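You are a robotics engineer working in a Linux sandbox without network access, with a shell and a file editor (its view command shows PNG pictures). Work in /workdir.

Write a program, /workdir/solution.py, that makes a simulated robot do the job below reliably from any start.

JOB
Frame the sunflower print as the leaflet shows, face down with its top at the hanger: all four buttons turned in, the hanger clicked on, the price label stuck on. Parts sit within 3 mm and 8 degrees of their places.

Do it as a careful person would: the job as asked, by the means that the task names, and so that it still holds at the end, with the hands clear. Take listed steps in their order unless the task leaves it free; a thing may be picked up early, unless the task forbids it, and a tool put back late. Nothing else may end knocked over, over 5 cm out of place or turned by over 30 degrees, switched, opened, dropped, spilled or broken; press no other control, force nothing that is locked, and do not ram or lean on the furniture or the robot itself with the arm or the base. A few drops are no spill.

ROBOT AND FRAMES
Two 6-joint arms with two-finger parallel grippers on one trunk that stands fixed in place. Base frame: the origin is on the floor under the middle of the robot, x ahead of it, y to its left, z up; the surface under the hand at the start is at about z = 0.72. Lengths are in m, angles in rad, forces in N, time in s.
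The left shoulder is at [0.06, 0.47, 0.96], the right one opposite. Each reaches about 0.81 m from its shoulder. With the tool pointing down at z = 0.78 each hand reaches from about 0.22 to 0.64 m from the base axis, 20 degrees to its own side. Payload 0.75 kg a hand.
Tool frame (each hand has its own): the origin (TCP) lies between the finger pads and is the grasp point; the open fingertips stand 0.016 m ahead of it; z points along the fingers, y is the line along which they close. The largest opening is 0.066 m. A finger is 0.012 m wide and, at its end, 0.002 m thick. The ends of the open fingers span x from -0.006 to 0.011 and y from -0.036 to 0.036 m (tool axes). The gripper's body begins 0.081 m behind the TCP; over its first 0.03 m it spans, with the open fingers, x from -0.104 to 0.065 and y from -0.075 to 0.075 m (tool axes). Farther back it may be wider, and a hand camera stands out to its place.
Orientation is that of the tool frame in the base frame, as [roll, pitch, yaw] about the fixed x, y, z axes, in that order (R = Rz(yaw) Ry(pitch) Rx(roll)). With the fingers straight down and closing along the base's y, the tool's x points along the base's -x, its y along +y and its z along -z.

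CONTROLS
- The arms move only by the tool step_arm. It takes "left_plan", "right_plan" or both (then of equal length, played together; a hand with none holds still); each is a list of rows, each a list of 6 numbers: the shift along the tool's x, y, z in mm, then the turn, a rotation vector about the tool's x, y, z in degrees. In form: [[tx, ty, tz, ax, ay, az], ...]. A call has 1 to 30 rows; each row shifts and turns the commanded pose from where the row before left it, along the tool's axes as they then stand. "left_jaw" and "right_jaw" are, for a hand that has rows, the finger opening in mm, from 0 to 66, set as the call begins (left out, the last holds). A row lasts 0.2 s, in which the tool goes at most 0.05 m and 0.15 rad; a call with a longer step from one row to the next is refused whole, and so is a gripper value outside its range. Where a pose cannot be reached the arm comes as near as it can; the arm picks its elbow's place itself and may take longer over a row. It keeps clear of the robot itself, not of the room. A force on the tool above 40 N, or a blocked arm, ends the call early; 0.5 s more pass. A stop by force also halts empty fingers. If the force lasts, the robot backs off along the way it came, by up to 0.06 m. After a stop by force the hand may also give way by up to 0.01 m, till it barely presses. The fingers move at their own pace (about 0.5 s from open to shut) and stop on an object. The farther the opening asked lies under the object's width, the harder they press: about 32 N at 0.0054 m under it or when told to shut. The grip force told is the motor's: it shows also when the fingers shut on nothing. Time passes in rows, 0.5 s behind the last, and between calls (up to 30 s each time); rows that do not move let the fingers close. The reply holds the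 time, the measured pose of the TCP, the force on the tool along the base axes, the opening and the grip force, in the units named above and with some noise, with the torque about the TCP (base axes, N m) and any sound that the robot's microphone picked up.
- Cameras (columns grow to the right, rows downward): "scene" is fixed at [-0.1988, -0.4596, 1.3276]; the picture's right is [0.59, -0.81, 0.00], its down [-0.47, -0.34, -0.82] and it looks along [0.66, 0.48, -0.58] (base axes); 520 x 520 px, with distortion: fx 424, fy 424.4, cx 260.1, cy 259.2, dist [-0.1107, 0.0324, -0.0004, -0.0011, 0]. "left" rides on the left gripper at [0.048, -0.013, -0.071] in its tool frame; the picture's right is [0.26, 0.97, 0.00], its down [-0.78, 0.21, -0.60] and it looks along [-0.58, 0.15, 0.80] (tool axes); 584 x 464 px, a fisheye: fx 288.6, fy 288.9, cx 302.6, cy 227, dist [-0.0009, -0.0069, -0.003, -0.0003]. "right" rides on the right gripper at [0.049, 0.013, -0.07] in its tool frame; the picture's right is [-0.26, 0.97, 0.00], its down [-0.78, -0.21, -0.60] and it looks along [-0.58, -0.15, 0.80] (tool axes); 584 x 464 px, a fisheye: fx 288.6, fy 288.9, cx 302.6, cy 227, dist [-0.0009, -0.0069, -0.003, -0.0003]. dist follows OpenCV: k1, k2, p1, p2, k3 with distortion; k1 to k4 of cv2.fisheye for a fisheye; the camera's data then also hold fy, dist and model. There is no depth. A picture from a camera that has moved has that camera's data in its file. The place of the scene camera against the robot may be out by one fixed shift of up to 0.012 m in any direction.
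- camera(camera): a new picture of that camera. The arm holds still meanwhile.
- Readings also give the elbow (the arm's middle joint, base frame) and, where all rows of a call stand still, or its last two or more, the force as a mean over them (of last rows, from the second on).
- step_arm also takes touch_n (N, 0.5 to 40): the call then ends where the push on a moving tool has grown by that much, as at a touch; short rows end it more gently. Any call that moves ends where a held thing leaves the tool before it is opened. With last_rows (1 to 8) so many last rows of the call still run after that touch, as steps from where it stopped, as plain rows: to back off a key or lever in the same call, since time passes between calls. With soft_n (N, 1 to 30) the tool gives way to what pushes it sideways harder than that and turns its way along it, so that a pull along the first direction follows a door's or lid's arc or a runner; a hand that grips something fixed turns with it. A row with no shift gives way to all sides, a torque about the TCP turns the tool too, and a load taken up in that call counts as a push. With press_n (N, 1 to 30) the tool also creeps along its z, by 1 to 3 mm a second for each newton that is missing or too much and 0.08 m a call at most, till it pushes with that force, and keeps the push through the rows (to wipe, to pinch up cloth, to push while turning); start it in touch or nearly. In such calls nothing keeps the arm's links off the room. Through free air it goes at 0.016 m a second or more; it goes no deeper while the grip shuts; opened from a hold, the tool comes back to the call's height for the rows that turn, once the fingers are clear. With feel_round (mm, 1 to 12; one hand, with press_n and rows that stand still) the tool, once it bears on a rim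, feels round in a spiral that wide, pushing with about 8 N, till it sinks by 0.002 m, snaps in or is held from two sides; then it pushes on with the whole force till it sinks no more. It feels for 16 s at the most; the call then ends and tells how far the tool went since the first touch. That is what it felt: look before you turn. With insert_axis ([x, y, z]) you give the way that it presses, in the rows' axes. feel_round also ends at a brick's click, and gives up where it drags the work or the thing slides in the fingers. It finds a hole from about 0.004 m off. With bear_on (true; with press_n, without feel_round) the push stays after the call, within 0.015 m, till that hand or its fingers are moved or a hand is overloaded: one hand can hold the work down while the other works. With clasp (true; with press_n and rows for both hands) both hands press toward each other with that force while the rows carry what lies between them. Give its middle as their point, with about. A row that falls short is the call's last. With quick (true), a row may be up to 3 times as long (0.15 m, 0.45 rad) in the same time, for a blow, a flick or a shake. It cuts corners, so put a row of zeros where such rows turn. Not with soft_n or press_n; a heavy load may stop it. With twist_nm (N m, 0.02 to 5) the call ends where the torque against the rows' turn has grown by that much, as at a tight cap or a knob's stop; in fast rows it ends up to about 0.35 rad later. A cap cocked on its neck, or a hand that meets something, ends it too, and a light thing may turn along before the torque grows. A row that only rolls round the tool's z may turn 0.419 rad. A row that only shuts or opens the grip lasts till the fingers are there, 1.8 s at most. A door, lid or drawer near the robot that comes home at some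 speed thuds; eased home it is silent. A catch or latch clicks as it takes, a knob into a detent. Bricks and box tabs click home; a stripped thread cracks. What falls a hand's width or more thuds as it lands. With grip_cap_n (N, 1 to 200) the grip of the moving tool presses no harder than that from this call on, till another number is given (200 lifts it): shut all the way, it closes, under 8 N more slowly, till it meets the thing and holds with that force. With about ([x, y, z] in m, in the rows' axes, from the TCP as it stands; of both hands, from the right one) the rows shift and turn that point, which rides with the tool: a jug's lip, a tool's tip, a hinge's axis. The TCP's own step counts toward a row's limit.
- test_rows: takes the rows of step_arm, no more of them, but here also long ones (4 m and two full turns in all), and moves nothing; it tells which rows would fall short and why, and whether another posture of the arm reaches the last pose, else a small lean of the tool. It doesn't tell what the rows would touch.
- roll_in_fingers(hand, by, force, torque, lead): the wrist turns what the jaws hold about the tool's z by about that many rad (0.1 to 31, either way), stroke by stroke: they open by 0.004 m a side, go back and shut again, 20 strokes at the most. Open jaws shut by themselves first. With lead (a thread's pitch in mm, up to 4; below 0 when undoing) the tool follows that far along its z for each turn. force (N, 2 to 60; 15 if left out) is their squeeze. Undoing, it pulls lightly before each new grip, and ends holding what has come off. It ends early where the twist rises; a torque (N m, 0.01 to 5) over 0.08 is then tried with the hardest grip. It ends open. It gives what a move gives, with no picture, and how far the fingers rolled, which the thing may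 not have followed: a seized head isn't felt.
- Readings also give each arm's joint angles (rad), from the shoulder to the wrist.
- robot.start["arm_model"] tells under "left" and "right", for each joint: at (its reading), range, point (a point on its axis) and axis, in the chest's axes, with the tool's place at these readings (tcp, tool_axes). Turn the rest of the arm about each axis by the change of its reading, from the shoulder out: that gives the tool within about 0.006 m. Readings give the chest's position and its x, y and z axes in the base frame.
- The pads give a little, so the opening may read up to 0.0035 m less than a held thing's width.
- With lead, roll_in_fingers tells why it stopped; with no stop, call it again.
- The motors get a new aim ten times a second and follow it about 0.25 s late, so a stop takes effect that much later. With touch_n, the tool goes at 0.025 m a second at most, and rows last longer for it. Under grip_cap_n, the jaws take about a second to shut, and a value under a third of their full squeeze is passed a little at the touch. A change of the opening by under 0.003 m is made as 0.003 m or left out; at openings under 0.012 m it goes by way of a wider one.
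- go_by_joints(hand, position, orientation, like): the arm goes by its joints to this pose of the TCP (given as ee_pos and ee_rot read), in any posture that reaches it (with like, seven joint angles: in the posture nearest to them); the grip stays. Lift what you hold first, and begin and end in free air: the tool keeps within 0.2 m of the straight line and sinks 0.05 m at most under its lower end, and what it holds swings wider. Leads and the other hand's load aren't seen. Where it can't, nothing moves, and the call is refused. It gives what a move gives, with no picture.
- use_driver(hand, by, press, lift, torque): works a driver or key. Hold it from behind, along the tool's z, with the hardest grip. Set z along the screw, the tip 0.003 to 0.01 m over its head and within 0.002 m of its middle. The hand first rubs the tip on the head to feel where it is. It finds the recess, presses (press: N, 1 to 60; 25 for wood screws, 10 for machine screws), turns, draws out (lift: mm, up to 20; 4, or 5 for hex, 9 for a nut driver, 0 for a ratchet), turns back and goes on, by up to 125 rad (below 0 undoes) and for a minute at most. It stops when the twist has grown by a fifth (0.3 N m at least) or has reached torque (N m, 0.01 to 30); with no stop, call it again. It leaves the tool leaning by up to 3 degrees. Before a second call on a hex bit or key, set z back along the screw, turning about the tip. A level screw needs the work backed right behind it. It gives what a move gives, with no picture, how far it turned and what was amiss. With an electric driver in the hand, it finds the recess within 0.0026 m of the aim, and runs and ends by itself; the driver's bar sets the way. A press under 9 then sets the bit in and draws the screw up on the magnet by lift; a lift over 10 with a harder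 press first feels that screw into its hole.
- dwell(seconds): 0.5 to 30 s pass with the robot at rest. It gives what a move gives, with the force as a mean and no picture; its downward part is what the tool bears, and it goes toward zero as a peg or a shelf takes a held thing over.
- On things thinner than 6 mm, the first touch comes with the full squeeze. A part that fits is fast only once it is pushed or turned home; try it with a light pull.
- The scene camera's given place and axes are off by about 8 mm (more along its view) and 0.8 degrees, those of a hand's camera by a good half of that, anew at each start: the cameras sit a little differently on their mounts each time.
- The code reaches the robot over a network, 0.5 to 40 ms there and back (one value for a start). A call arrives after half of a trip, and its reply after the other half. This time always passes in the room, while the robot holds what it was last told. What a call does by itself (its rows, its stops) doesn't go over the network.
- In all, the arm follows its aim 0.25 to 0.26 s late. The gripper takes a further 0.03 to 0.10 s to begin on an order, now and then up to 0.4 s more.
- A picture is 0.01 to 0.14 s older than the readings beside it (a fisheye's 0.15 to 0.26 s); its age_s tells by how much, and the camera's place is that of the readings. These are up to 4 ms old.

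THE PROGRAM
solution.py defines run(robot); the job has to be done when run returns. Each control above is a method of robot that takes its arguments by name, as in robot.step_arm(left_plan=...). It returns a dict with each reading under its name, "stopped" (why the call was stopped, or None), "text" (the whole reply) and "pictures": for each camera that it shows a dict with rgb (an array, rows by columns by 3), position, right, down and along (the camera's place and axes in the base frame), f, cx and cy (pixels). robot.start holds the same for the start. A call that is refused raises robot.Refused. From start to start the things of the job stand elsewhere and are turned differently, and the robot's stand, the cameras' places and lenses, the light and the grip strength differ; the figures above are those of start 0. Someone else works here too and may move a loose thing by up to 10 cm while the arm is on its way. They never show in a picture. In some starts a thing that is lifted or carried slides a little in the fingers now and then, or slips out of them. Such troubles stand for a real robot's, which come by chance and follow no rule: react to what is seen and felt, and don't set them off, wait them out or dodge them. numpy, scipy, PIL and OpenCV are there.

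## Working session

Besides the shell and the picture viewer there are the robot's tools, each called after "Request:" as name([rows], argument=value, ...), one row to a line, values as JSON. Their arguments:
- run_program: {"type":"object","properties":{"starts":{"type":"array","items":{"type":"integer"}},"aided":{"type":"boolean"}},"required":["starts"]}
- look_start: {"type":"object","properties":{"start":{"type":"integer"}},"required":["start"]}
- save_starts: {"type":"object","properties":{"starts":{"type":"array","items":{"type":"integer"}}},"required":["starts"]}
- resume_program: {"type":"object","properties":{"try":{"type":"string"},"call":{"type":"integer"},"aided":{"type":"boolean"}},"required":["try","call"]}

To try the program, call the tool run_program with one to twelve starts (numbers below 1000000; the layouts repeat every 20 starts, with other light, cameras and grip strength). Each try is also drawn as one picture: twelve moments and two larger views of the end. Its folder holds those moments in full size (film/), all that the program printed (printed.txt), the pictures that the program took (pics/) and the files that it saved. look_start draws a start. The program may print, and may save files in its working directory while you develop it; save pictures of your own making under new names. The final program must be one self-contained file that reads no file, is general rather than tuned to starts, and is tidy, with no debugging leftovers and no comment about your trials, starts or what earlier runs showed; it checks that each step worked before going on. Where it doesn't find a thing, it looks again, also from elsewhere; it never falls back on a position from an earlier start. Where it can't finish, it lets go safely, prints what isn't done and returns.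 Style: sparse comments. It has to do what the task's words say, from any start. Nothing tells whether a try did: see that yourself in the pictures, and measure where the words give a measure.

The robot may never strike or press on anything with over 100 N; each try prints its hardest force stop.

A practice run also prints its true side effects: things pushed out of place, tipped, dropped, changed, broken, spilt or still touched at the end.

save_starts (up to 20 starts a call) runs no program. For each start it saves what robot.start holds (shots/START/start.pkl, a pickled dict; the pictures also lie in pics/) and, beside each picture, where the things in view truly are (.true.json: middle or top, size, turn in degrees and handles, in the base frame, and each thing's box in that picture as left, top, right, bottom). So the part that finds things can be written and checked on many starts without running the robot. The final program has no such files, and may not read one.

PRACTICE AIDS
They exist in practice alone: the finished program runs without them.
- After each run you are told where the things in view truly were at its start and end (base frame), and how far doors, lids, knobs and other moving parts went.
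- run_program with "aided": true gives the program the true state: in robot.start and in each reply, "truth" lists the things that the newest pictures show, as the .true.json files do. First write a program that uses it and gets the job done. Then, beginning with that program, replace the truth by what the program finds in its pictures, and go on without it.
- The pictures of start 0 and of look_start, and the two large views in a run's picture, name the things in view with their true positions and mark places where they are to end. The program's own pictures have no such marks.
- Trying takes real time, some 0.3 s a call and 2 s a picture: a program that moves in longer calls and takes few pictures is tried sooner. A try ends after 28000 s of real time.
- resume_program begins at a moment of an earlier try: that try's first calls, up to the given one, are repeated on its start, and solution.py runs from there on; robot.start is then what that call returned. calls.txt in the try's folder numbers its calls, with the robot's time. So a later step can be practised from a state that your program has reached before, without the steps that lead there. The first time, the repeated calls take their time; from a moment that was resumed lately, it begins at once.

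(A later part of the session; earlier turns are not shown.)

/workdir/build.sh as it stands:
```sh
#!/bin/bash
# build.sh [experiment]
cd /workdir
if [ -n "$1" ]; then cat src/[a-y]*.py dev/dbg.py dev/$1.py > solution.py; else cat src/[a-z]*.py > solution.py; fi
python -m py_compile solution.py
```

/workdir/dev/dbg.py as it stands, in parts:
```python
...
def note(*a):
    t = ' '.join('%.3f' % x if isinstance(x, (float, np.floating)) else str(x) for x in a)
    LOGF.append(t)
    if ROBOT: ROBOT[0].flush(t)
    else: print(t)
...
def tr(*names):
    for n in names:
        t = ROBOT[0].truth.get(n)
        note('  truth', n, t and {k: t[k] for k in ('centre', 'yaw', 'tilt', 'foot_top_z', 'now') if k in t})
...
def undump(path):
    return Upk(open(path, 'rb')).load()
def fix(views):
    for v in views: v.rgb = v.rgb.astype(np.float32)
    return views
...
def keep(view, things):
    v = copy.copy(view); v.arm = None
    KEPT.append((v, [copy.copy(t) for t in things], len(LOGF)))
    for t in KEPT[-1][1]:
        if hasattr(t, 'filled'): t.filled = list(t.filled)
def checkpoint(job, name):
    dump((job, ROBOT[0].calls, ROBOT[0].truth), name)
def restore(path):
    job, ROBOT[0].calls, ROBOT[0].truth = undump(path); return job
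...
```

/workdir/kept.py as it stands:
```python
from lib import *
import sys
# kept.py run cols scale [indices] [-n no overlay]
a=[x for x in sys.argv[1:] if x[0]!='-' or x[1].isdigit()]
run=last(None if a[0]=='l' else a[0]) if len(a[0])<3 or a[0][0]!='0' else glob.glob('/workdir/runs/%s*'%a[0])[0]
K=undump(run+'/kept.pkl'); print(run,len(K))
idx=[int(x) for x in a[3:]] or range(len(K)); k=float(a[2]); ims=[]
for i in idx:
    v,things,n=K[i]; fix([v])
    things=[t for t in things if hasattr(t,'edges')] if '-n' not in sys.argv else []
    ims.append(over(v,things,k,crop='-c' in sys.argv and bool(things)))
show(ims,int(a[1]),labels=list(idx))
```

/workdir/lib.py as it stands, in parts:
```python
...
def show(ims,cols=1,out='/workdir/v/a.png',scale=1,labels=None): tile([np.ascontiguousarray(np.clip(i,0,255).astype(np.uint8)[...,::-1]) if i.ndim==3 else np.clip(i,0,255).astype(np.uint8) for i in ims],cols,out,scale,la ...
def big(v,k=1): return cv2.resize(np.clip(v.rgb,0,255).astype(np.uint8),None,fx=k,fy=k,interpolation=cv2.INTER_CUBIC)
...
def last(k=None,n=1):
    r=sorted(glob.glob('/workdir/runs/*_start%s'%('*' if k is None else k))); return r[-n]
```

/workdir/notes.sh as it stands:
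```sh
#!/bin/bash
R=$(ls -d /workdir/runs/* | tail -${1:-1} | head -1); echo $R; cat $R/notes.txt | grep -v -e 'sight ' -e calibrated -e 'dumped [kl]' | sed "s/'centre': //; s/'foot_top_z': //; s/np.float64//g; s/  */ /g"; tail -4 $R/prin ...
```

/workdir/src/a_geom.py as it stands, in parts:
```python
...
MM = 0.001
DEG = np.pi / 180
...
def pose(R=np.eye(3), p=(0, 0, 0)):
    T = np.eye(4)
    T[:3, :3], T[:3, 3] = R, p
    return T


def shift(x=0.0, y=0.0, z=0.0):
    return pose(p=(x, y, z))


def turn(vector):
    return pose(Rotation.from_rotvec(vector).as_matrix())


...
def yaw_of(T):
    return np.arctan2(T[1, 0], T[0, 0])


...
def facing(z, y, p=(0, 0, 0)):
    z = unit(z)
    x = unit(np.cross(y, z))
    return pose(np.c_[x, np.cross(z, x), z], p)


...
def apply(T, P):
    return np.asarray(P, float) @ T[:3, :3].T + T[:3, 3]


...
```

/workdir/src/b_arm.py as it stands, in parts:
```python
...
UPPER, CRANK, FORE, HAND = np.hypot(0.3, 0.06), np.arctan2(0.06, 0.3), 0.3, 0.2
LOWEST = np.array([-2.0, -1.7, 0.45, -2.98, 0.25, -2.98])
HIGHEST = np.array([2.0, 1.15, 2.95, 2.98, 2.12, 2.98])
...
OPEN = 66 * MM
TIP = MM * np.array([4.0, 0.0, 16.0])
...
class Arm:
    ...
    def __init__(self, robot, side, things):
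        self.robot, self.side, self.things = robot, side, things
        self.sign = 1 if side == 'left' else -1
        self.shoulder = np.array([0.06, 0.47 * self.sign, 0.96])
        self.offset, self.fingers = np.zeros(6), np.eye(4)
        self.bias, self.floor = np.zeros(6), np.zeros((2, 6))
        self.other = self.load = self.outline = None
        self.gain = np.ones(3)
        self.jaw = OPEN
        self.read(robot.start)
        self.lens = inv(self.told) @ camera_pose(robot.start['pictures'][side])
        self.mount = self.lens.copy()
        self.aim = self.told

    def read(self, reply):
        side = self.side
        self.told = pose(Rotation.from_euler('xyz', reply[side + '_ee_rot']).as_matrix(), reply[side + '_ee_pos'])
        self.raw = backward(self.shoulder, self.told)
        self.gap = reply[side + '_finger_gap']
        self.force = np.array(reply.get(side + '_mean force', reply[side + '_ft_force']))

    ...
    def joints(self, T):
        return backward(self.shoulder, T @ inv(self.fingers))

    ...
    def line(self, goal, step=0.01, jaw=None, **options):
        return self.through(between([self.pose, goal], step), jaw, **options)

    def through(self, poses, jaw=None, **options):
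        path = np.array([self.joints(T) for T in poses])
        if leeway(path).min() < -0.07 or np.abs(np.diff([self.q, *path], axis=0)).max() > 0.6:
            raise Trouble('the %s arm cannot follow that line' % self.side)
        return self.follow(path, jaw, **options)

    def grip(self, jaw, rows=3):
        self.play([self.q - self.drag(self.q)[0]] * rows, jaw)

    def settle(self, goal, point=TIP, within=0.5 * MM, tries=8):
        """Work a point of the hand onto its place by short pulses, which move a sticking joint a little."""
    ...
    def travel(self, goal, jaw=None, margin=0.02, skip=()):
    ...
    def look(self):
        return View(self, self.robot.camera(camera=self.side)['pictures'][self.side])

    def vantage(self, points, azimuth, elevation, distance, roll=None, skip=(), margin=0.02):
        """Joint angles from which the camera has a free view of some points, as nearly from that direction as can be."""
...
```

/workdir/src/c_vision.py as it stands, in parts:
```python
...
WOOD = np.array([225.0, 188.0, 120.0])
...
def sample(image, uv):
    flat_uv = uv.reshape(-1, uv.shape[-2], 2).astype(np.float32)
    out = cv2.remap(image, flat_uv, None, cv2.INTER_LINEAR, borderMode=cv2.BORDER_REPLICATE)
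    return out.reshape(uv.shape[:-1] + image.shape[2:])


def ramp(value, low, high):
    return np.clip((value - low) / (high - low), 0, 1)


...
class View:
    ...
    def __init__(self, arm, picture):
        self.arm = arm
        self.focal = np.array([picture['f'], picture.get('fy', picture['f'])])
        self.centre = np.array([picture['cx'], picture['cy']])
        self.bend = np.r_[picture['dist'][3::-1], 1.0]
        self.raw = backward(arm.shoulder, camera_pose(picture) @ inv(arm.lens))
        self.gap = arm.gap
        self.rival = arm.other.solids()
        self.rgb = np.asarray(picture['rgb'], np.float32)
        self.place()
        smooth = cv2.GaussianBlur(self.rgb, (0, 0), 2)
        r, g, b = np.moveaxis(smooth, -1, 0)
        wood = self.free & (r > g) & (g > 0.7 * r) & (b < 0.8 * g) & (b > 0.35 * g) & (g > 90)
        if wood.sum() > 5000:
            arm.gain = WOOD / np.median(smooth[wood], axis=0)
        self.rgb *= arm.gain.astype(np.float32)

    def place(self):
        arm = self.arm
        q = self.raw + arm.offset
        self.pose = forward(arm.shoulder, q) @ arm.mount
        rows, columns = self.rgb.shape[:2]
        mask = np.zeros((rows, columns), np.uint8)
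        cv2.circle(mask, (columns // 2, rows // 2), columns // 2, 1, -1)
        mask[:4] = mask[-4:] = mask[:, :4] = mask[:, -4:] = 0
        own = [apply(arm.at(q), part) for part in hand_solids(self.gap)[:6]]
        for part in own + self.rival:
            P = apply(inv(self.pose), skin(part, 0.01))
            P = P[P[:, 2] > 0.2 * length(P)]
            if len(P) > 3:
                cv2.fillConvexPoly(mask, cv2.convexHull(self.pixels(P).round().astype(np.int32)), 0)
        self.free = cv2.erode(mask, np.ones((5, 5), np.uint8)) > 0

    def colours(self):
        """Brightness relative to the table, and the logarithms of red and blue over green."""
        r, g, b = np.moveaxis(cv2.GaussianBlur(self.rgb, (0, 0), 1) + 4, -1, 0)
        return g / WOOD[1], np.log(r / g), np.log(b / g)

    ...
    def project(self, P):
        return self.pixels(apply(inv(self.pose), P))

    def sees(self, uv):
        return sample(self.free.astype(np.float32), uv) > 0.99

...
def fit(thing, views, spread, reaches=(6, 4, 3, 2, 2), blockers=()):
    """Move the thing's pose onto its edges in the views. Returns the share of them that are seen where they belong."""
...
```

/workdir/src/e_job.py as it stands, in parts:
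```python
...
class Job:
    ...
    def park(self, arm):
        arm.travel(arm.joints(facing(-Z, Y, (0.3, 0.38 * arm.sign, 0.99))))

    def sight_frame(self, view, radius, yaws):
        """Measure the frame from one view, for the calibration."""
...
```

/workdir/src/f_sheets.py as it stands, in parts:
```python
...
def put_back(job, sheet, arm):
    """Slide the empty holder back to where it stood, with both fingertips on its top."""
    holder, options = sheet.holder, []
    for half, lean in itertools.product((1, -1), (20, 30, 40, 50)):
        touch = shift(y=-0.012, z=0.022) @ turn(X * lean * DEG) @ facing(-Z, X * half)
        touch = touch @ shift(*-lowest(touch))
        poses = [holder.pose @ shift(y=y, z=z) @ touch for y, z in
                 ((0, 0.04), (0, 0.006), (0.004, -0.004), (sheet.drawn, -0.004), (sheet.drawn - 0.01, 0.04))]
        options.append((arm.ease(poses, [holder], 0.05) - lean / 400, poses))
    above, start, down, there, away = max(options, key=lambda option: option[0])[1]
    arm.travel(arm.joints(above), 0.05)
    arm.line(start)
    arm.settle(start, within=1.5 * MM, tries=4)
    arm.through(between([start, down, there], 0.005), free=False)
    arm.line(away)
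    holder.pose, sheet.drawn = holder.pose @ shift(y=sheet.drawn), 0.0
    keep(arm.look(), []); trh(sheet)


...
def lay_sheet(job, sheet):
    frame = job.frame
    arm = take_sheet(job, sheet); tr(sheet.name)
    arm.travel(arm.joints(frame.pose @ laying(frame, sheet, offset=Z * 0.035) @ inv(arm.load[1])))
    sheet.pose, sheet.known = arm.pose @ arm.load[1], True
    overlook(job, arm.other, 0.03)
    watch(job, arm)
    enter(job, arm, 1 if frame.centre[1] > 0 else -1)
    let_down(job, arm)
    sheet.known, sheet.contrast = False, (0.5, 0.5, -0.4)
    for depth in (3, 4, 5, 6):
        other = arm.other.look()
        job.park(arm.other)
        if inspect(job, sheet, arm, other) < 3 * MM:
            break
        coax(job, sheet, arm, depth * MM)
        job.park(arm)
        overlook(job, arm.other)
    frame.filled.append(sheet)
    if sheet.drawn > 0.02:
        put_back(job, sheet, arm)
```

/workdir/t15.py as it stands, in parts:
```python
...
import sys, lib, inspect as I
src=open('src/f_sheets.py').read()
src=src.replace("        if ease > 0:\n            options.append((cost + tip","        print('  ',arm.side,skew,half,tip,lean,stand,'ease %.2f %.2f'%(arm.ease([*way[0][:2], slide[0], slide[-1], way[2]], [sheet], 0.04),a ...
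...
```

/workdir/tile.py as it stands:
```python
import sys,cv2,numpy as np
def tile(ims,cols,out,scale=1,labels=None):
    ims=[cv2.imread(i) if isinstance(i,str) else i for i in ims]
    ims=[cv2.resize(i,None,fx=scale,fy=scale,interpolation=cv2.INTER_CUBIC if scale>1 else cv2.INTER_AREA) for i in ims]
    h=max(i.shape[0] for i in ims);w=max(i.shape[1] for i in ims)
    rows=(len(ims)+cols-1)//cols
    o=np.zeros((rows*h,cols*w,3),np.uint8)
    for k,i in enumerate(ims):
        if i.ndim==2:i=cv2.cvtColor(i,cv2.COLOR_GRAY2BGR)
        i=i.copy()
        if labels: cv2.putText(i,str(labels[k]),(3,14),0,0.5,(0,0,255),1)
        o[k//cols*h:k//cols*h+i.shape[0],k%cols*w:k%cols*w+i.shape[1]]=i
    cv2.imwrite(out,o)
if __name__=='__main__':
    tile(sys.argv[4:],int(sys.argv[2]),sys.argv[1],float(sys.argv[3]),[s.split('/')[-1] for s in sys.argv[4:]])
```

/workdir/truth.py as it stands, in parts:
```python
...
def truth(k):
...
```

```bash
cd /workdir && python - <<'EOF'
s=open('src/f_sheets.py').read()
s=s.replace("with both fingertips on its top","with the fingertips on its top")
s=s.replace("shift(y=-0.012, z=0.022)","shift(y=0.016, z=0.022)")
s=s.replace("arm.ease(poses, [holder], 0.05) - lean / 400","arm.ease(poses, [holder], 0) - lean / 400")
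s=s.replace('''    arm.travel(arm.joints(above), 0.05)
    arm.line(start)
''','''    arm.travel(arm.joints(above), 0)
    arm.line(start)
''')
s=s.replace("for depth in (3, 4, 5, 6):","for depth in (4.5, 6, 7, 7):")
open('src/f_sheets.py','w').write(s)
s=open('src/b_arm.py').read()
s=s.replace("LOWEST = np.array([-2.0, -1.7, 0.45,","LOWEST = np.array([-2.0, -1.7, 0.6,")
open('src/b_arm.py','w').write(s)
EOF
cat > src/g_buttons.py <<'EOF'


# ---------------------------------------------------------------- the buttons

BUTTONS = {'top': (41.8, -85.8, 0), 'right': (60.6, -12, 90), 'left': (-60.6, 12, -90), 'bottom': (-10, 85.8, 180)}


def brass(colours):
    bright, red, blue = colours
    return ramp(blue, -0.55, -0.8) * ramp(red, 0.0, 0.12)


def button_pose(frame, name, angle):
    x, y, parked = BUTTONS[name]
    return frame.pose @ shift(x * MM, y * MM, frame.TOP * MM) @ turn(Z * (parked * DEG + angle))


def button_angle(frame, name, view):
    """How far the button is turned in, or None if it is not in view."""
    angles = np.arange(-12, 103, 1.5) * DEG
    tab = MM * np.array([(x, y, 1.5) for x in (8, 11, 14, 17) for y in (-2.5, 0, 2.5)] + [(x, 0, z) for x in (9, 12, 15) for z in (5, 9)])
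    uv = view.project(np.array([apply(button_pose(frame, name, angle), tab) for angle in angles]))
    score = (sample(brass(view.colours()), uv) * view.sees(uv)).mean(1)
    weight = np.maximum(score - 0.7 * score.max(), 0)
    note('button', name, score.max(), angles @ weight / weight.sum() / DEG)
    return angles @ weight / weight.sum() if score.max() > 0.4 else None


def refit_frame(job, view):
    share = fit(job.frame, [view], np.repeat([5 * MM, 0.02], 3), (12, 8, 5, 3, 2, 1.5))
    note('frame', share, job.frame.centre / MM, yaw_of(job.frame.pose) / DEG); keep(view, [job.frame])
    return share


def turn_button(job, name, angle):
    """Pinch the button's fin and turn it about its pivot."""
    frame, options = job.frame, []

    def hand(hold, angle, height=0.0):
        return shift(z=height) @ button_pose(frame, name, angle) @ hold

    for arm, half, lean in itertools.product(job.arms, (1, -1), (0, 15, -15, 25, -25, 35, -35)):
        hold = shift((12 - lean / 15) * MM, 0, 3.5 * MM) @ turn(Y * lean * DEG) @ facing(-Z, Y * half)
        hold = hold @ shift(*-TIP) @ shift(z=-5 * MM * abs(np.sin(lean * DEG)))
        poses = [hand(hold, angle, 0.04)] + [hand(hold, a) for a in np.linspace(angle, 96 * DEG, 5)] + [hand(hold, 96 * DEG, 0.04)]
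        options.append((arm.ease(poses, [frame], 0.024, margin=0) - abs(lean) / 150, arm, hold, lean))
    ease, arm, hold, lean = max(options, key=lambda option: option[0])
    note('turn', name, arm.side, lean, ease)
    if arm.other.busy:
        job.park(arm.other)
    arm.busy = True
    arm.travel(arm.joints(hand(hold, angle, 0.04)), OPEN)
    refit_frame(job, arm.look())
    arm.line(hand(hold, angle, 0.012), 0.006, 0.024)
    arm.settle(hand(hold, angle, 0.012), within=MM, tries=4)
    arm.line(hand(hold, angle), 0.004)
    note('at', arm.settle(hand(hold, angle), within=MM, tries=5) / MM)
    keep(arm.look(), [frame])
    arm.grip(0)
    note('gap', arm.gap / MM)
    arm.through([hand(hold, a) for a in np.arange(angle, 96 * DEG, 5 * DEG)], free=False)
    keep(arm.look(), [frame]); tr(name + ' turn button', 'picture frame')
    arm.grip(0.024)
    arm.line(shift(z=0.05) @ arm.pose)
    arm.grip(OPEN)
    view = arm.look()
    refit_frame(job, view)
    tr(name + ' turn button')
    return button_angle(frame, name, view)
EOF
python - <<'EOF'
s=open('/workdir/src/e_job.py').read()
s=s.replace('''(0.3, 0.38 * arm.sign, 0.99))))
''','''(0.3, 0.38 * arm.sign, 0.99))))
        arm.busy = False
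''')
open('/workdir/src/e_job.py','w').write(s)
EOF
cat > dev/s9.py <<'EOF'
@experiment
def run(robot):
    job = restore('/workdir/runs/024_start15/filled.pkl')
    for a in job.arms: a.busy = False
    for name in BUTTONS:
        turn_button(job, name, 0)
    for a in job.arms: job.park(a)
    checkpoint(job, 'buttoned')
EOF
./build.sh s9
```

```text
(no output)
```

Request:
resume_program(try="024_start15", call=262, aided=true)

```text
start 15: the program crashed; ended at 709 s after 59 calls; force stops 0; side effects: none; picture: runs/025_start15/film.png
truly, at the start (base frame, m): picture frame middle [0.494, 0.07, 0.728], turned -51.0 degrees; glass pane middle [0.469, 0.365, 0.802], turned -91.0 degrees; window mat middle [0.546, -0.289, 0.802], turned -70.0 degrees; sunflower print middle [0.574, 0.339, 0.802], turned -86.0 degrees; backing board middle [0.68, -0.171, 0.802], turned -59.0 degrees; price label middle [0.326, -0.27, 0.795], turned -111.0 degrees; picture hanger middle [0.322, 0.352, 0.725], turned 114.0 degrees; label feeder middle [0.368, -0.286, 0.757], turned -111.0 degrees; top turn button middle [0.46, -0.024, 0.741], turned to 0.0 degrees (shut 0.0, open 90.0); left turn button middle [0.458, 0.119, 0.741], turned to 0.0 degrees (shut 0.0, open 90.0); hanger block middle [0.39, 0.34, 0.729], turned -90.0 degrees; sheet holder middle [0.544, -0.29, 0.731], turned -70.0 degrees; bottom turn button middle [0.549, 0.14, 0.741], turned to 0.0 degrees (shut 0.0, open 90.0); right turn button middle [0.531, 0.022, 0.741], turned to 0.0 degrees (shut 0.0, open 90.0); sheet holder middle [0.47, 0.365, 0.731], turned -91.0 degrees; sheet holder middle [0.576, 0.339, 0.731], turned -86.0 degrees
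truly, at the end (base frame, m): picture frame middle [0.436, 0.005, 0.728], turned -74.0 degrees; backing board middle [0.436, 0.004, 0.733], turned -74.0 degrees; price label middle [0.326, -0.27, 0.795], turned -111.0 degrees; picture hanger middle [0.322, 0.352, 0.725], turned 114.0 degrees; bottom turn button middle [0.513, 0.048, 0.741], turned to 0.0 degrees (shut 0.0, open 90.0); left turn button middle [0.432, 0.057, 0.741], turned to 83.7 degrees (shut 0.0, open 90.0); right turn button middle [0.439, -0.048, 0.741], turned to 90.0 degrees (shut 0.0, open 90.0); top turn button middle [0.375, -0.057, 0.741], turned to 90.0 degrees (shut 0.0, open 90.0); label feeder middle [0.368, -0.286, 0.757], turned -111.0 degrees; sheet holder middle [0.663, -0.181, 0.731], turned -88.0 degrees; framing leaflet middle [0.816, 0.148, 0.853], turned -86.0 degrees; sheet holder middle [0.576, 0.339, 0.731], turned -86.0 degrees; hanger block middle [0.39, 0.34, 0.729], turned -90.0 degrees; sheet holder middle [0.468, 0.365, 0.731], turned -89.0 degrees; sheet holder middle [0.544, -0.29, 0.731], turned -70.0 degrees
truly, parts that move: top turn button turns from 0 (shut) to 90 (open) degrees: 0 at the start, 0 to 90 on the way, 90 at the end; left turn button turns from 0 (shut) to 90 (open) degrees: 0 at the start, 0 to 83.7 on the way, 83.7 at the end; bottom turn button turns from 0 (shut) to 90 (open) degrees: 0 at the start, 0 to 0 on the way, 0 at the end; right turn button turns from 0 (shut) to 90 (open) degrees: 0 at the start, 0 to 90 on the way, 90 at the end
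Traceback (most recent call last):
  File "solution.py", line 1380, in run
    try: body(robot)
         ~~~~^^^^^^^
  File "solution.py", line 1392, in run
    turn_button(job, name, 0)
    ~~~~~~~~~~~^^^^^^^^^^^^^^
  File "solution.py", line 1285, in turn_button
    arm.line(hand(hold, angle, 0.012), 0.006, 0.024)
    ~~~~~~~~^^^^^^^^^^^^^^^^^^^^^^^^^^^^^^^^^^^^^^^^
  File "solution.py", line 307, in line
    return self.through(between([self.pose, goal], step), jaw, **options)
           ~~~~~~~~~~~~^^^^^^^^^^^^^^^^^^^^^^^^^^^^^^^^^^^^^^^^^^^^^^^^^^
  File "solution.py", line 312, in through
    raise Trouble('the %s arm cannot follow that line' % self.side)
<run_path>.Trouble: the left arm cannot follow that line
```

```bash
cd /workdir && ./notes.sh | cut -c1-170; python kept.py l 4 0.8 0 1 2 3 12 13 14 15
```

```text
/workdir/runs/025_start15
[262 610s] turn top right 0 0.577
[264 616s] frame 0.903 [433.9489 -1.181 720.1072] -92.216
[267 620s] at 0.398
[269 622s] gap 2.100
[271 627s] truth top turn button {[0.359, -0.04, 0.741], 'now': 90.0}
[271 627s] truth picture frame {[0.434, 0.003, 0.728], 'yaw': -89.0, 'tilt': 0, [0.72, 0.736]}
[275 631s] frame 0.630 [433.4427 4.9588 719.7095] -88.366
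[275 631s] truth top turn button {[0.359, -0.04, 0.741], 'now': 90.0}
[275 631s] button top 1.000 88.310
[275 631s] turn right right -15 0.465
[278 641s] frame 0.390 [433.7703 5.1284 720.0053] -88.600
[286 650s] at 0.500
[288 651s] gap 2.300
[290 656s] truth right turn button {[0.423, -0.05, 0.741], 'now': 90.0}
[290 656s] truth picture frame {[0.43, 0.002, 0.728], 'yaw': -85.0, 'tilt': 0, [0.72, 0.736]}
[294 661s] frame 0.934 [428.7843 3.0126 718.9497] -84.051
[294 661s] truth right turn button {[0.423, -0.05, 0.741], 'now': 90.0}
[294 661s] button right 0.999 90.833
[294 661s] turn left right 35 0.031
[297 669s] frame 0.643 [424.2791 3.7753 720.4325] -83.969
[308 681s] at 0.604
[310 682s] gap 2.300
[312 687s] truth left turn button {[0.432, 0.056, 0.741], 'now': 83.7}
[312 687s] truth picture frame {[0.436, 0.005, 0.728], 'yaw': -74.0, 'tilt': 0, [0.72, 0.736]}
[316 692s] frame 0.517 [433.1668 4.8008 719.8167] -73.744
[316 692s] truth left turn button {[0.432, 0.057, 0.741], 'now': 83.7}
[316 692s] button left 0.999 86.720
[316 692s] turn bottom left 0 -1.000
[321 709s] frame 0.847 [438.0599 2.3422 727.8097] -73.374
           ~~~~~~~~~~~~^^^^^^^^^^^^^^^^^^^^^^^^^^^^^^^^^^^^^^^^^^^^^^^^^^
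  File "solution.py", line 312, in through
    raise Trouble('the %s arm cannot follow that line' % self.side)
<run_path>.Trouble: the left arm cannot follow that line
/workdir/runs/025_start15 13Traceback (most recent call last):
  File "/workdir/kept.py", line 9, in <module>
    v,things,n=K[i]; fix([v])
               ~^^^
IndexError: list index out of range
```

View /workdir/v/a.png

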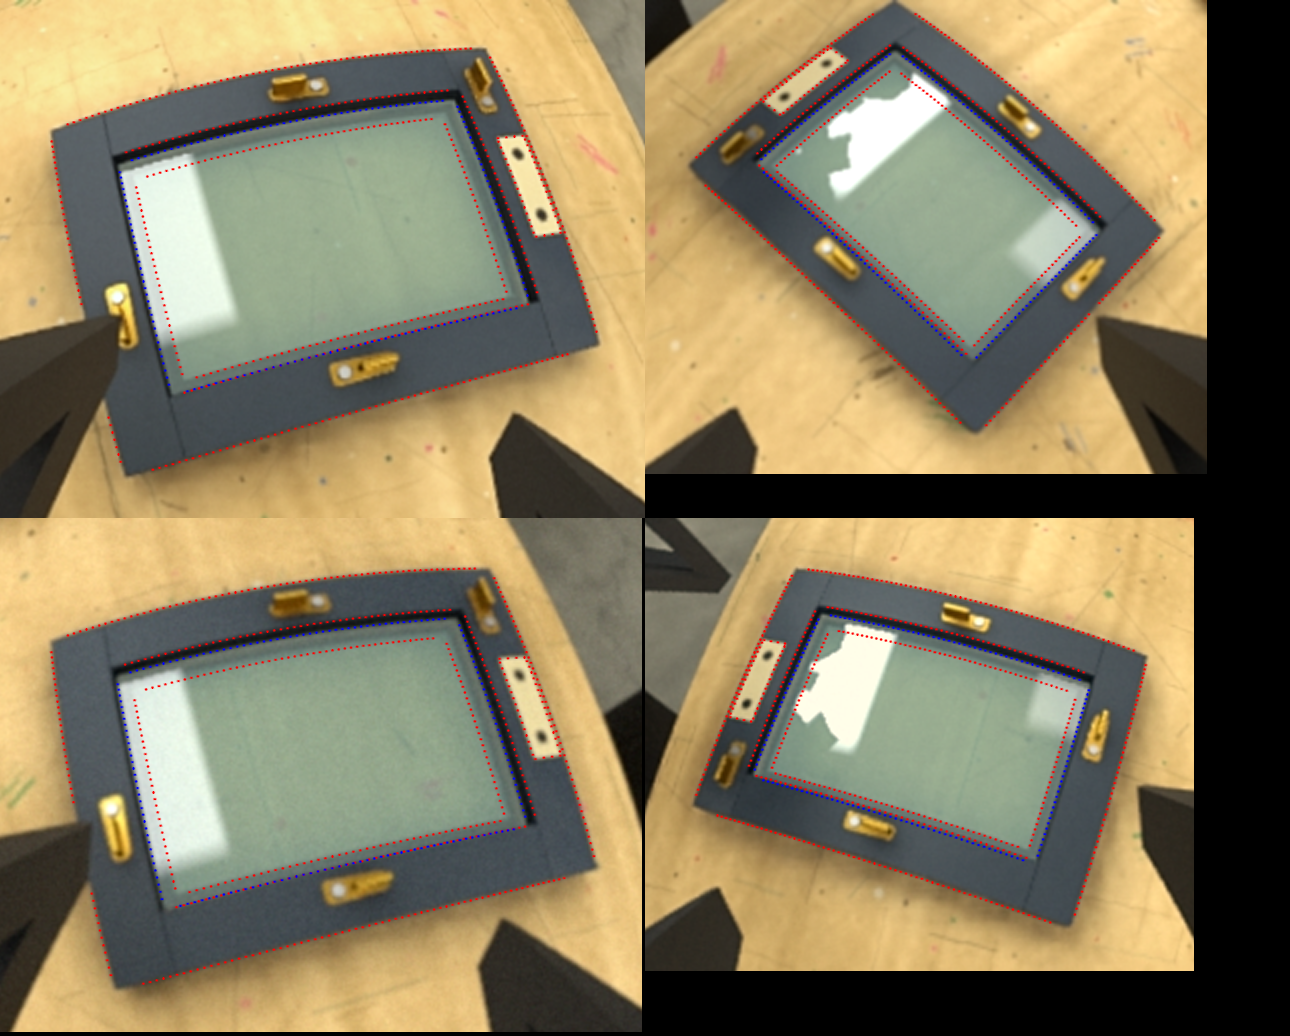

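```bash
cd /workdir && python kept.py l 3 0.9 0 1 2 3 4 11
```

```text
/workdir/runs/025_start15 13
```

View /workdir/v/a.png

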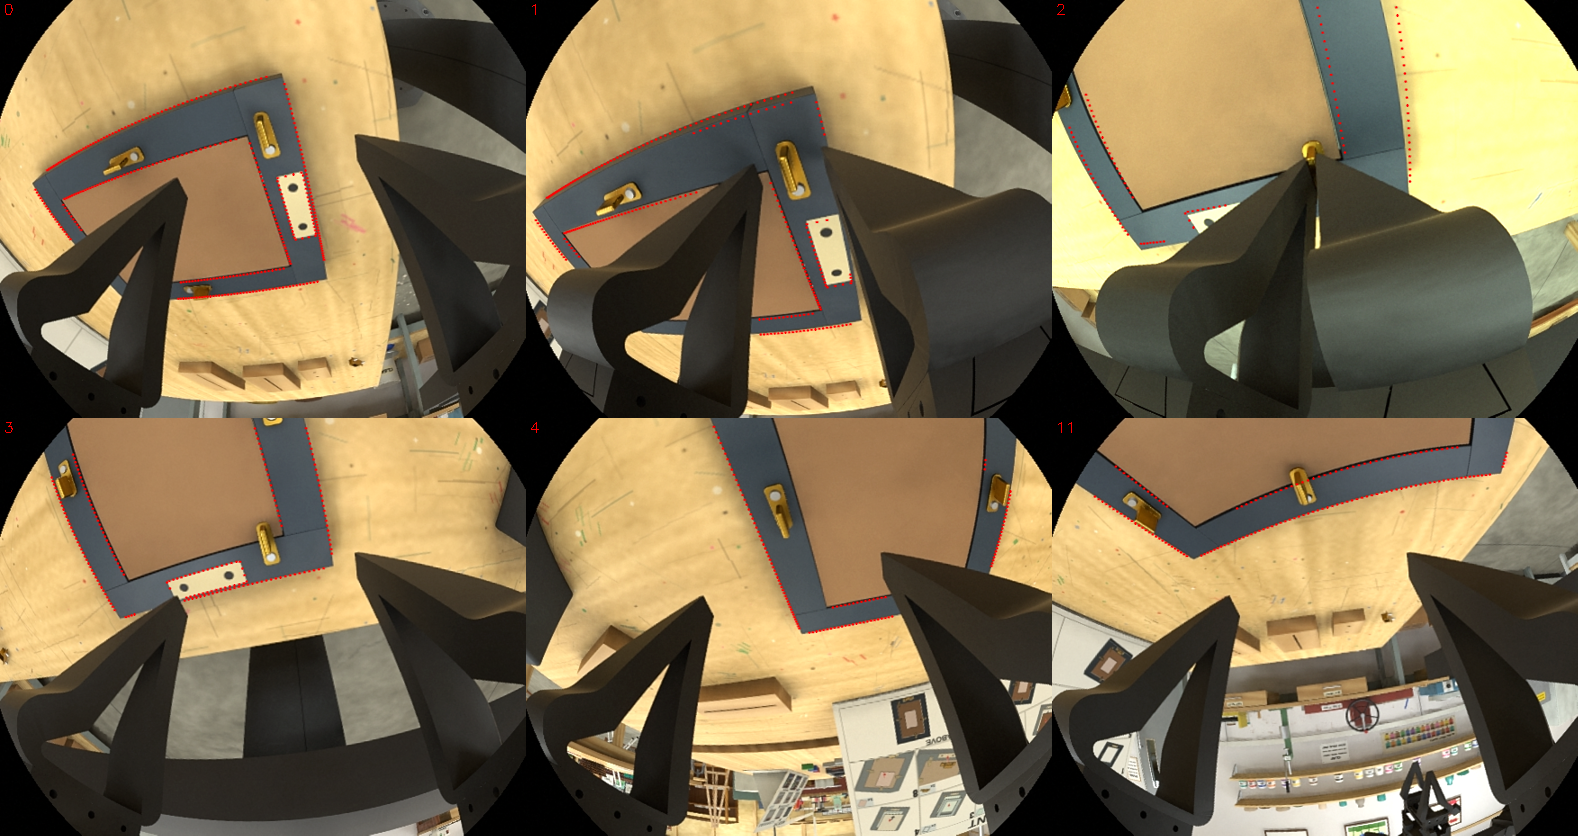

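```bash
cd /workdir && python - <<'EOF'
s=open('src/g_buttons.py').read()
s=s.replace('''    if arm.other.busy:
        job.park(arm.other)
    arm.busy = True
''','')
s=s.replace("96 * DEG","TURNED").replace("def brass","TURNED = 94 * DEG\n\n\ndef brass").replace("180)}\n\n\nTURNED","180)}\nTURNED")
s=s.replace("    keep(arm.look(), [frame])\n","").replace("    keep(arm.look(), [frame]); tr(name + ' turn button', 'picture frame')\n","")
s=s.replace('''    arm.grip(OPEN)
    view = arm.look()
    refit_frame(job, view)
    tr(name + ' turn button')
''','''    arm.grip(OPEN)
    view = arm.look()
    refit_frame(job, view)
    job.park(arm)
    tr(name + ' turn button')
''')
open('src/g_buttons.py','w').write(s)
s=open('src/e_job.py').read()
s=s.replace("        arm.busy = False\n","")
open('src/e_job.py','w').write(s)
s=open('src/c_vision.py').read()
a=s.index("        smooth = cv2.GaussianBlur(self.rgb, (0, 0), 2)"); b=s.index("    def place(self)")
s=s[:a]+'''        smooth = cv2.GaussianBlur(self.rgb, (0, 0), 2) + 1
        r, g, b = np.moveaxis(np.log(smooth * arm.gain / WOOD), -1, 0)
        slack = 1 if arm.balanced else 2.2
        wood = self.free & (np.abs(r - g) < 0.08 * slack) & (np.abs(b - g) < 0.16 * slack) & (smooth[..., 1] > 90)
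        if wood.sum() > 5000:
            arm.gain, arm.balanced = WOOD / np.median(smooth[wood], axis=0), True
        self.rgb *= arm.gain.astype(np.float32)

'''+s[b:]
open('src/c_vision.py','w').write(s)
s=open('src/b_arm.py').read()
s=s.replace("        self.gain = np.ones(3)\n","        self.gain, self.balanced = np.ones(3), False\n")
open('src/b_arm.py','w').write(s)
EOF
cat > dev/s9.py <<'EOF'
@experiment
def run(robot):
    job = restore('/workdir/runs/024_start15/filled.pkl')
    for a in job.arms: a.balanced = True
    for name in BUTTONS:
        turn_button(job, name, 0)
    checkpoint(job, 'buttoned')
    h = robot.truth['picture hanger']; note(h); note(robot.truth['price label']); note(robot.truth['label feeder']); note(robot.truth['hanger block'])
    c = np.array(h['centre']); arm = job.left; views = []
    for az, el, d in ((0, 80, 0.115), (90, 45, 0.125), (180, 45, 0.125), (-90, 45, 0.125), (135, 35, 0.13), (30, 50, 0.125)):
        arm.travel(arm.vantage(c, az * DEG, el * DEG, d, margin=0.008), OPEN, 0.008); views.append(arm.look()); keep(views[-1], [])
    job.park(arm)
    c = np.array(robot.truth['price label']['centre']); arm = job.right
    for az, el, d in ((180, 80, 0.14), (-90, 35, 0.15), (180, 30, 0.15), (90, 35, 0.15), (-120, 15, 0.17)):
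        arm.travel(arm.vantage(c, az * DEG, el * DEG, d, margin=0.015), OPEN, 0.015); views.append(arm.look()); keep(views[-1], [])
    job.park(arm)
EOF
./build.sh s9
```

```text
(no output)
```

Request:
resume_program(try="024_start15", call=262, aided=true)

```text
start 15: the program ran to its end; ended at 812 s after 96 calls; force stops 0; side effects: none; picture: runs/026_start15/film.png
truly, at the start (base frame, m): picture frame middle [0.494, 0.07, 0.728], turned -51.0 degrees; glass pane middle [0.469, 0.365, 0.802], turned -91.0 degrees; window mat middle [0.546, -0.289, 0.802], turned -70.0 degrees; sunflower print middle [0.574, 0.339, 0.802], turned -86.0 degrees; backing board middle [0.68, -0.171, 0.802], turned -59.0 degrees; price label middle [0.326, -0.27, 0.795], turned -111.0 degrees; picture hanger middle [0.322, 0.352, 0.725], turned 114.0 degrees; label feeder middle [0.368, -0.286, 0.757], turned -111.0 degrees; top turn button middle [0.46, -0.024, 0.741], turned to 0.0 degrees (shut 0.0, open 90.0); left turn button middle [0.458, 0.119, 0.741], turned to 0.0 degrees (shut 0.0, open 90.0); hanger block middle [0.39, 0.34, 0.729], turned -90.0 degrees; sheet holder middle [0.544, -0.29, 0.731], turned -70.0 degrees; bottom turn button middle [0.549, 0.14, 0.741], turned to 0.0 degrees (shut 0.0, open 90.0); right turn button middle [0.531, 0.022, 0.741], turned to 0.0 degrees (shut 0.0, open 90.0); sheet holder middle [0.47, 0.365, 0.731], turned -91.0 degrees; sheet holder middle [0.576, 0.339, 0.731], turned -86.0 degrees
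truly, at the end (base frame, m): picture frame middle [0.436, -0.007, 0.728], turned -81.0 degrees; backing board middle [0.436, -0.006, 0.733], turned -81.0 degrees; price label middle [0.326, -0.27, 0.795], turned -111.0 degrees; picture hanger middle [0.322, 0.352, 0.725], turned 114.0 degrees; label feeder middle [0.368, -0.286, 0.757], turned -111.0 degrees; hanger block middle [0.39, 0.34, 0.729], turned -90.0 degrees; sheet holder middle [0.468, 0.365, 0.731], turned -89.0 degrees; sheet holder middle [0.576, 0.339, 0.731], turned -86.0 degrees; sheet holder middle [0.544, -0.29, 0.731], turned -70.0 degrees; top turn button middle [0.367, -0.061, 0.741], turned to 88.6 degrees (shut 0.0, open 90.0); right turn button middle [0.433, -0.059, 0.741], turned to 84.4 degrees (shut 0.0, open 90.0)
truly, parts that move: top turn button turns from 0 (shut) to 90 (open) degrees: 0 at the start, 0 to 88.6 on the way, 88.6 at the end; left turn button turns from 0 (shut) to 90 (open) degrees: 0 at the start, 0 to 86.3 on the way, 86.3 at the end; bottom turn button turns from 0 (shut) to 90 (open) degrees: 0 at the start, 0 to 86.4 on the way, 86.4 at the end; right turn button turns from 0 (shut) to 90 (open) degrees: 0 at the start, 0 to 84.4 on the way, 84.4 at the end
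```

```bash
cd /workdir && ./notes.sh | cut -c1-420; cat > t17.py <<'EOF'
from lib import *
K=undump(last()+'/kept.pkl'); V=fix([k[0] for k in K])[-11:]
ims=[]
for v in V[:6]:
    uv=v.project(np.array([[0.322,0.352,0.725]]))[0]; x,y=uv.astype(int); print(v.pose[:3,3],uv)
    im=big(v,4)[max(y-55,0)*4:(y+55)*4,max(x-65,0)*4:(x+65)*4]; ims.append(im)
show(ims,3)
show([big(v) for v in V[6:]],3,out='/workdir/v/b.png',scale=0.85)
EOF
python t17.py
```

```text
/workdir/runs/026_start15
[262 610s] turn top right 0 0.578
[264 616s] frame 0.906 [434.0071 -1.1621 720.0759] -92.215
[269 622s] at 0.849
[270 624s] gap 2.100
[275 633s] frame 0.587 [435.0267 -0.2448 719.9985] -90.889
[277 642s] truth top turn button {[0.358, -0.042, 0.741], 'now': 88.6}
[277 642s] button top 1.000 86.782
[277 642s] turn right right -15 0.480
[279 647s] frame 0.390 [435.1156 0.4624 719.8662] -91.270
[284 654s] at 0.688
[285 655s] gap 2.300
[290 664s] frame 0.920 [429.161 -0.6278 719.3192] -85.954
[291 670s] truth right turn button {[0.422, -0.054, 0.741], 'now': 84.4}
[291 670s] button right 0.999 85.706
[291 670s] turn left left 0 0.422
[293 676s] frame 0.403 [429.6896 0.0311 719.1359] -85.909
[298 682s] at 0.506
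[299 683s] gap 2.300
[304 692s] frame 0.503 [431.619 -2.8623 720.1488] -83.795
[306 700s] truth left turn button {[0.44, 0.047, 0.741], 'now': 86.3}
[306 700s] button left 1.000 88.201
[306 700s] turn bottom left 35 0.055
[309 708s] frame 0.703 [431.568 -2.4005 719.8218] -83.956
[315 715s] at 0.875
[316 716s] gap 2.300
[321 725s] frame 0.417 [433.8911 -5.0144 720.4024] -80.969
[322 732s] truth bottom turn button {[0.509, 0.015, 0.741], 'now': 86.4}
[322 732s] button bottom 1.000 88.536
[322 732s] dumped buttoned
[322 732s] {'name': 'picture hanger', [0.322, 0.352, 0.725], 'size': [0.04, 0.01, 0.017], 'yaw': 114.0, 'tilt': 90, [0.72, 0.73]}
[322 732s] {'name': 'price label', [0.326, -0.27, 0.795], 'size': [0.05, 0.075, 0.0], 'yaw': -111.0, 'tilt': 0, [0.795, 0.796]}
[322 732s] {'name': 'label feeder', [0.368, -0.286, 0.757], 'size': [0.12, 0.118, 0.075], 'yaw': -111.0, 'tilt': 0, [0.72, 0.795]}
[322 732s] {'name': 'hanger block', [0.39, 0.34, 0.729], 'size': [0.07, 0.044, 0.018], 'yaw': -90.0, 'tilt': 0, [0.72, 0.738]}
[0.3434 0.3527 0.837 ] [287.353  106.0637]
[0.323  0.4416 0.8121] [285.3886 113.8546]
[0.2867 0.3451 0.8569] [117.0485   5.1941]
[0.309  0.3751 0.8592] [219.0543 -32.8979]
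[0.2998 0.3827 0.8615] [214.6851 -38.3018]
[0.2788 0.4842 0.8191] [370.5576  62.5506]
```

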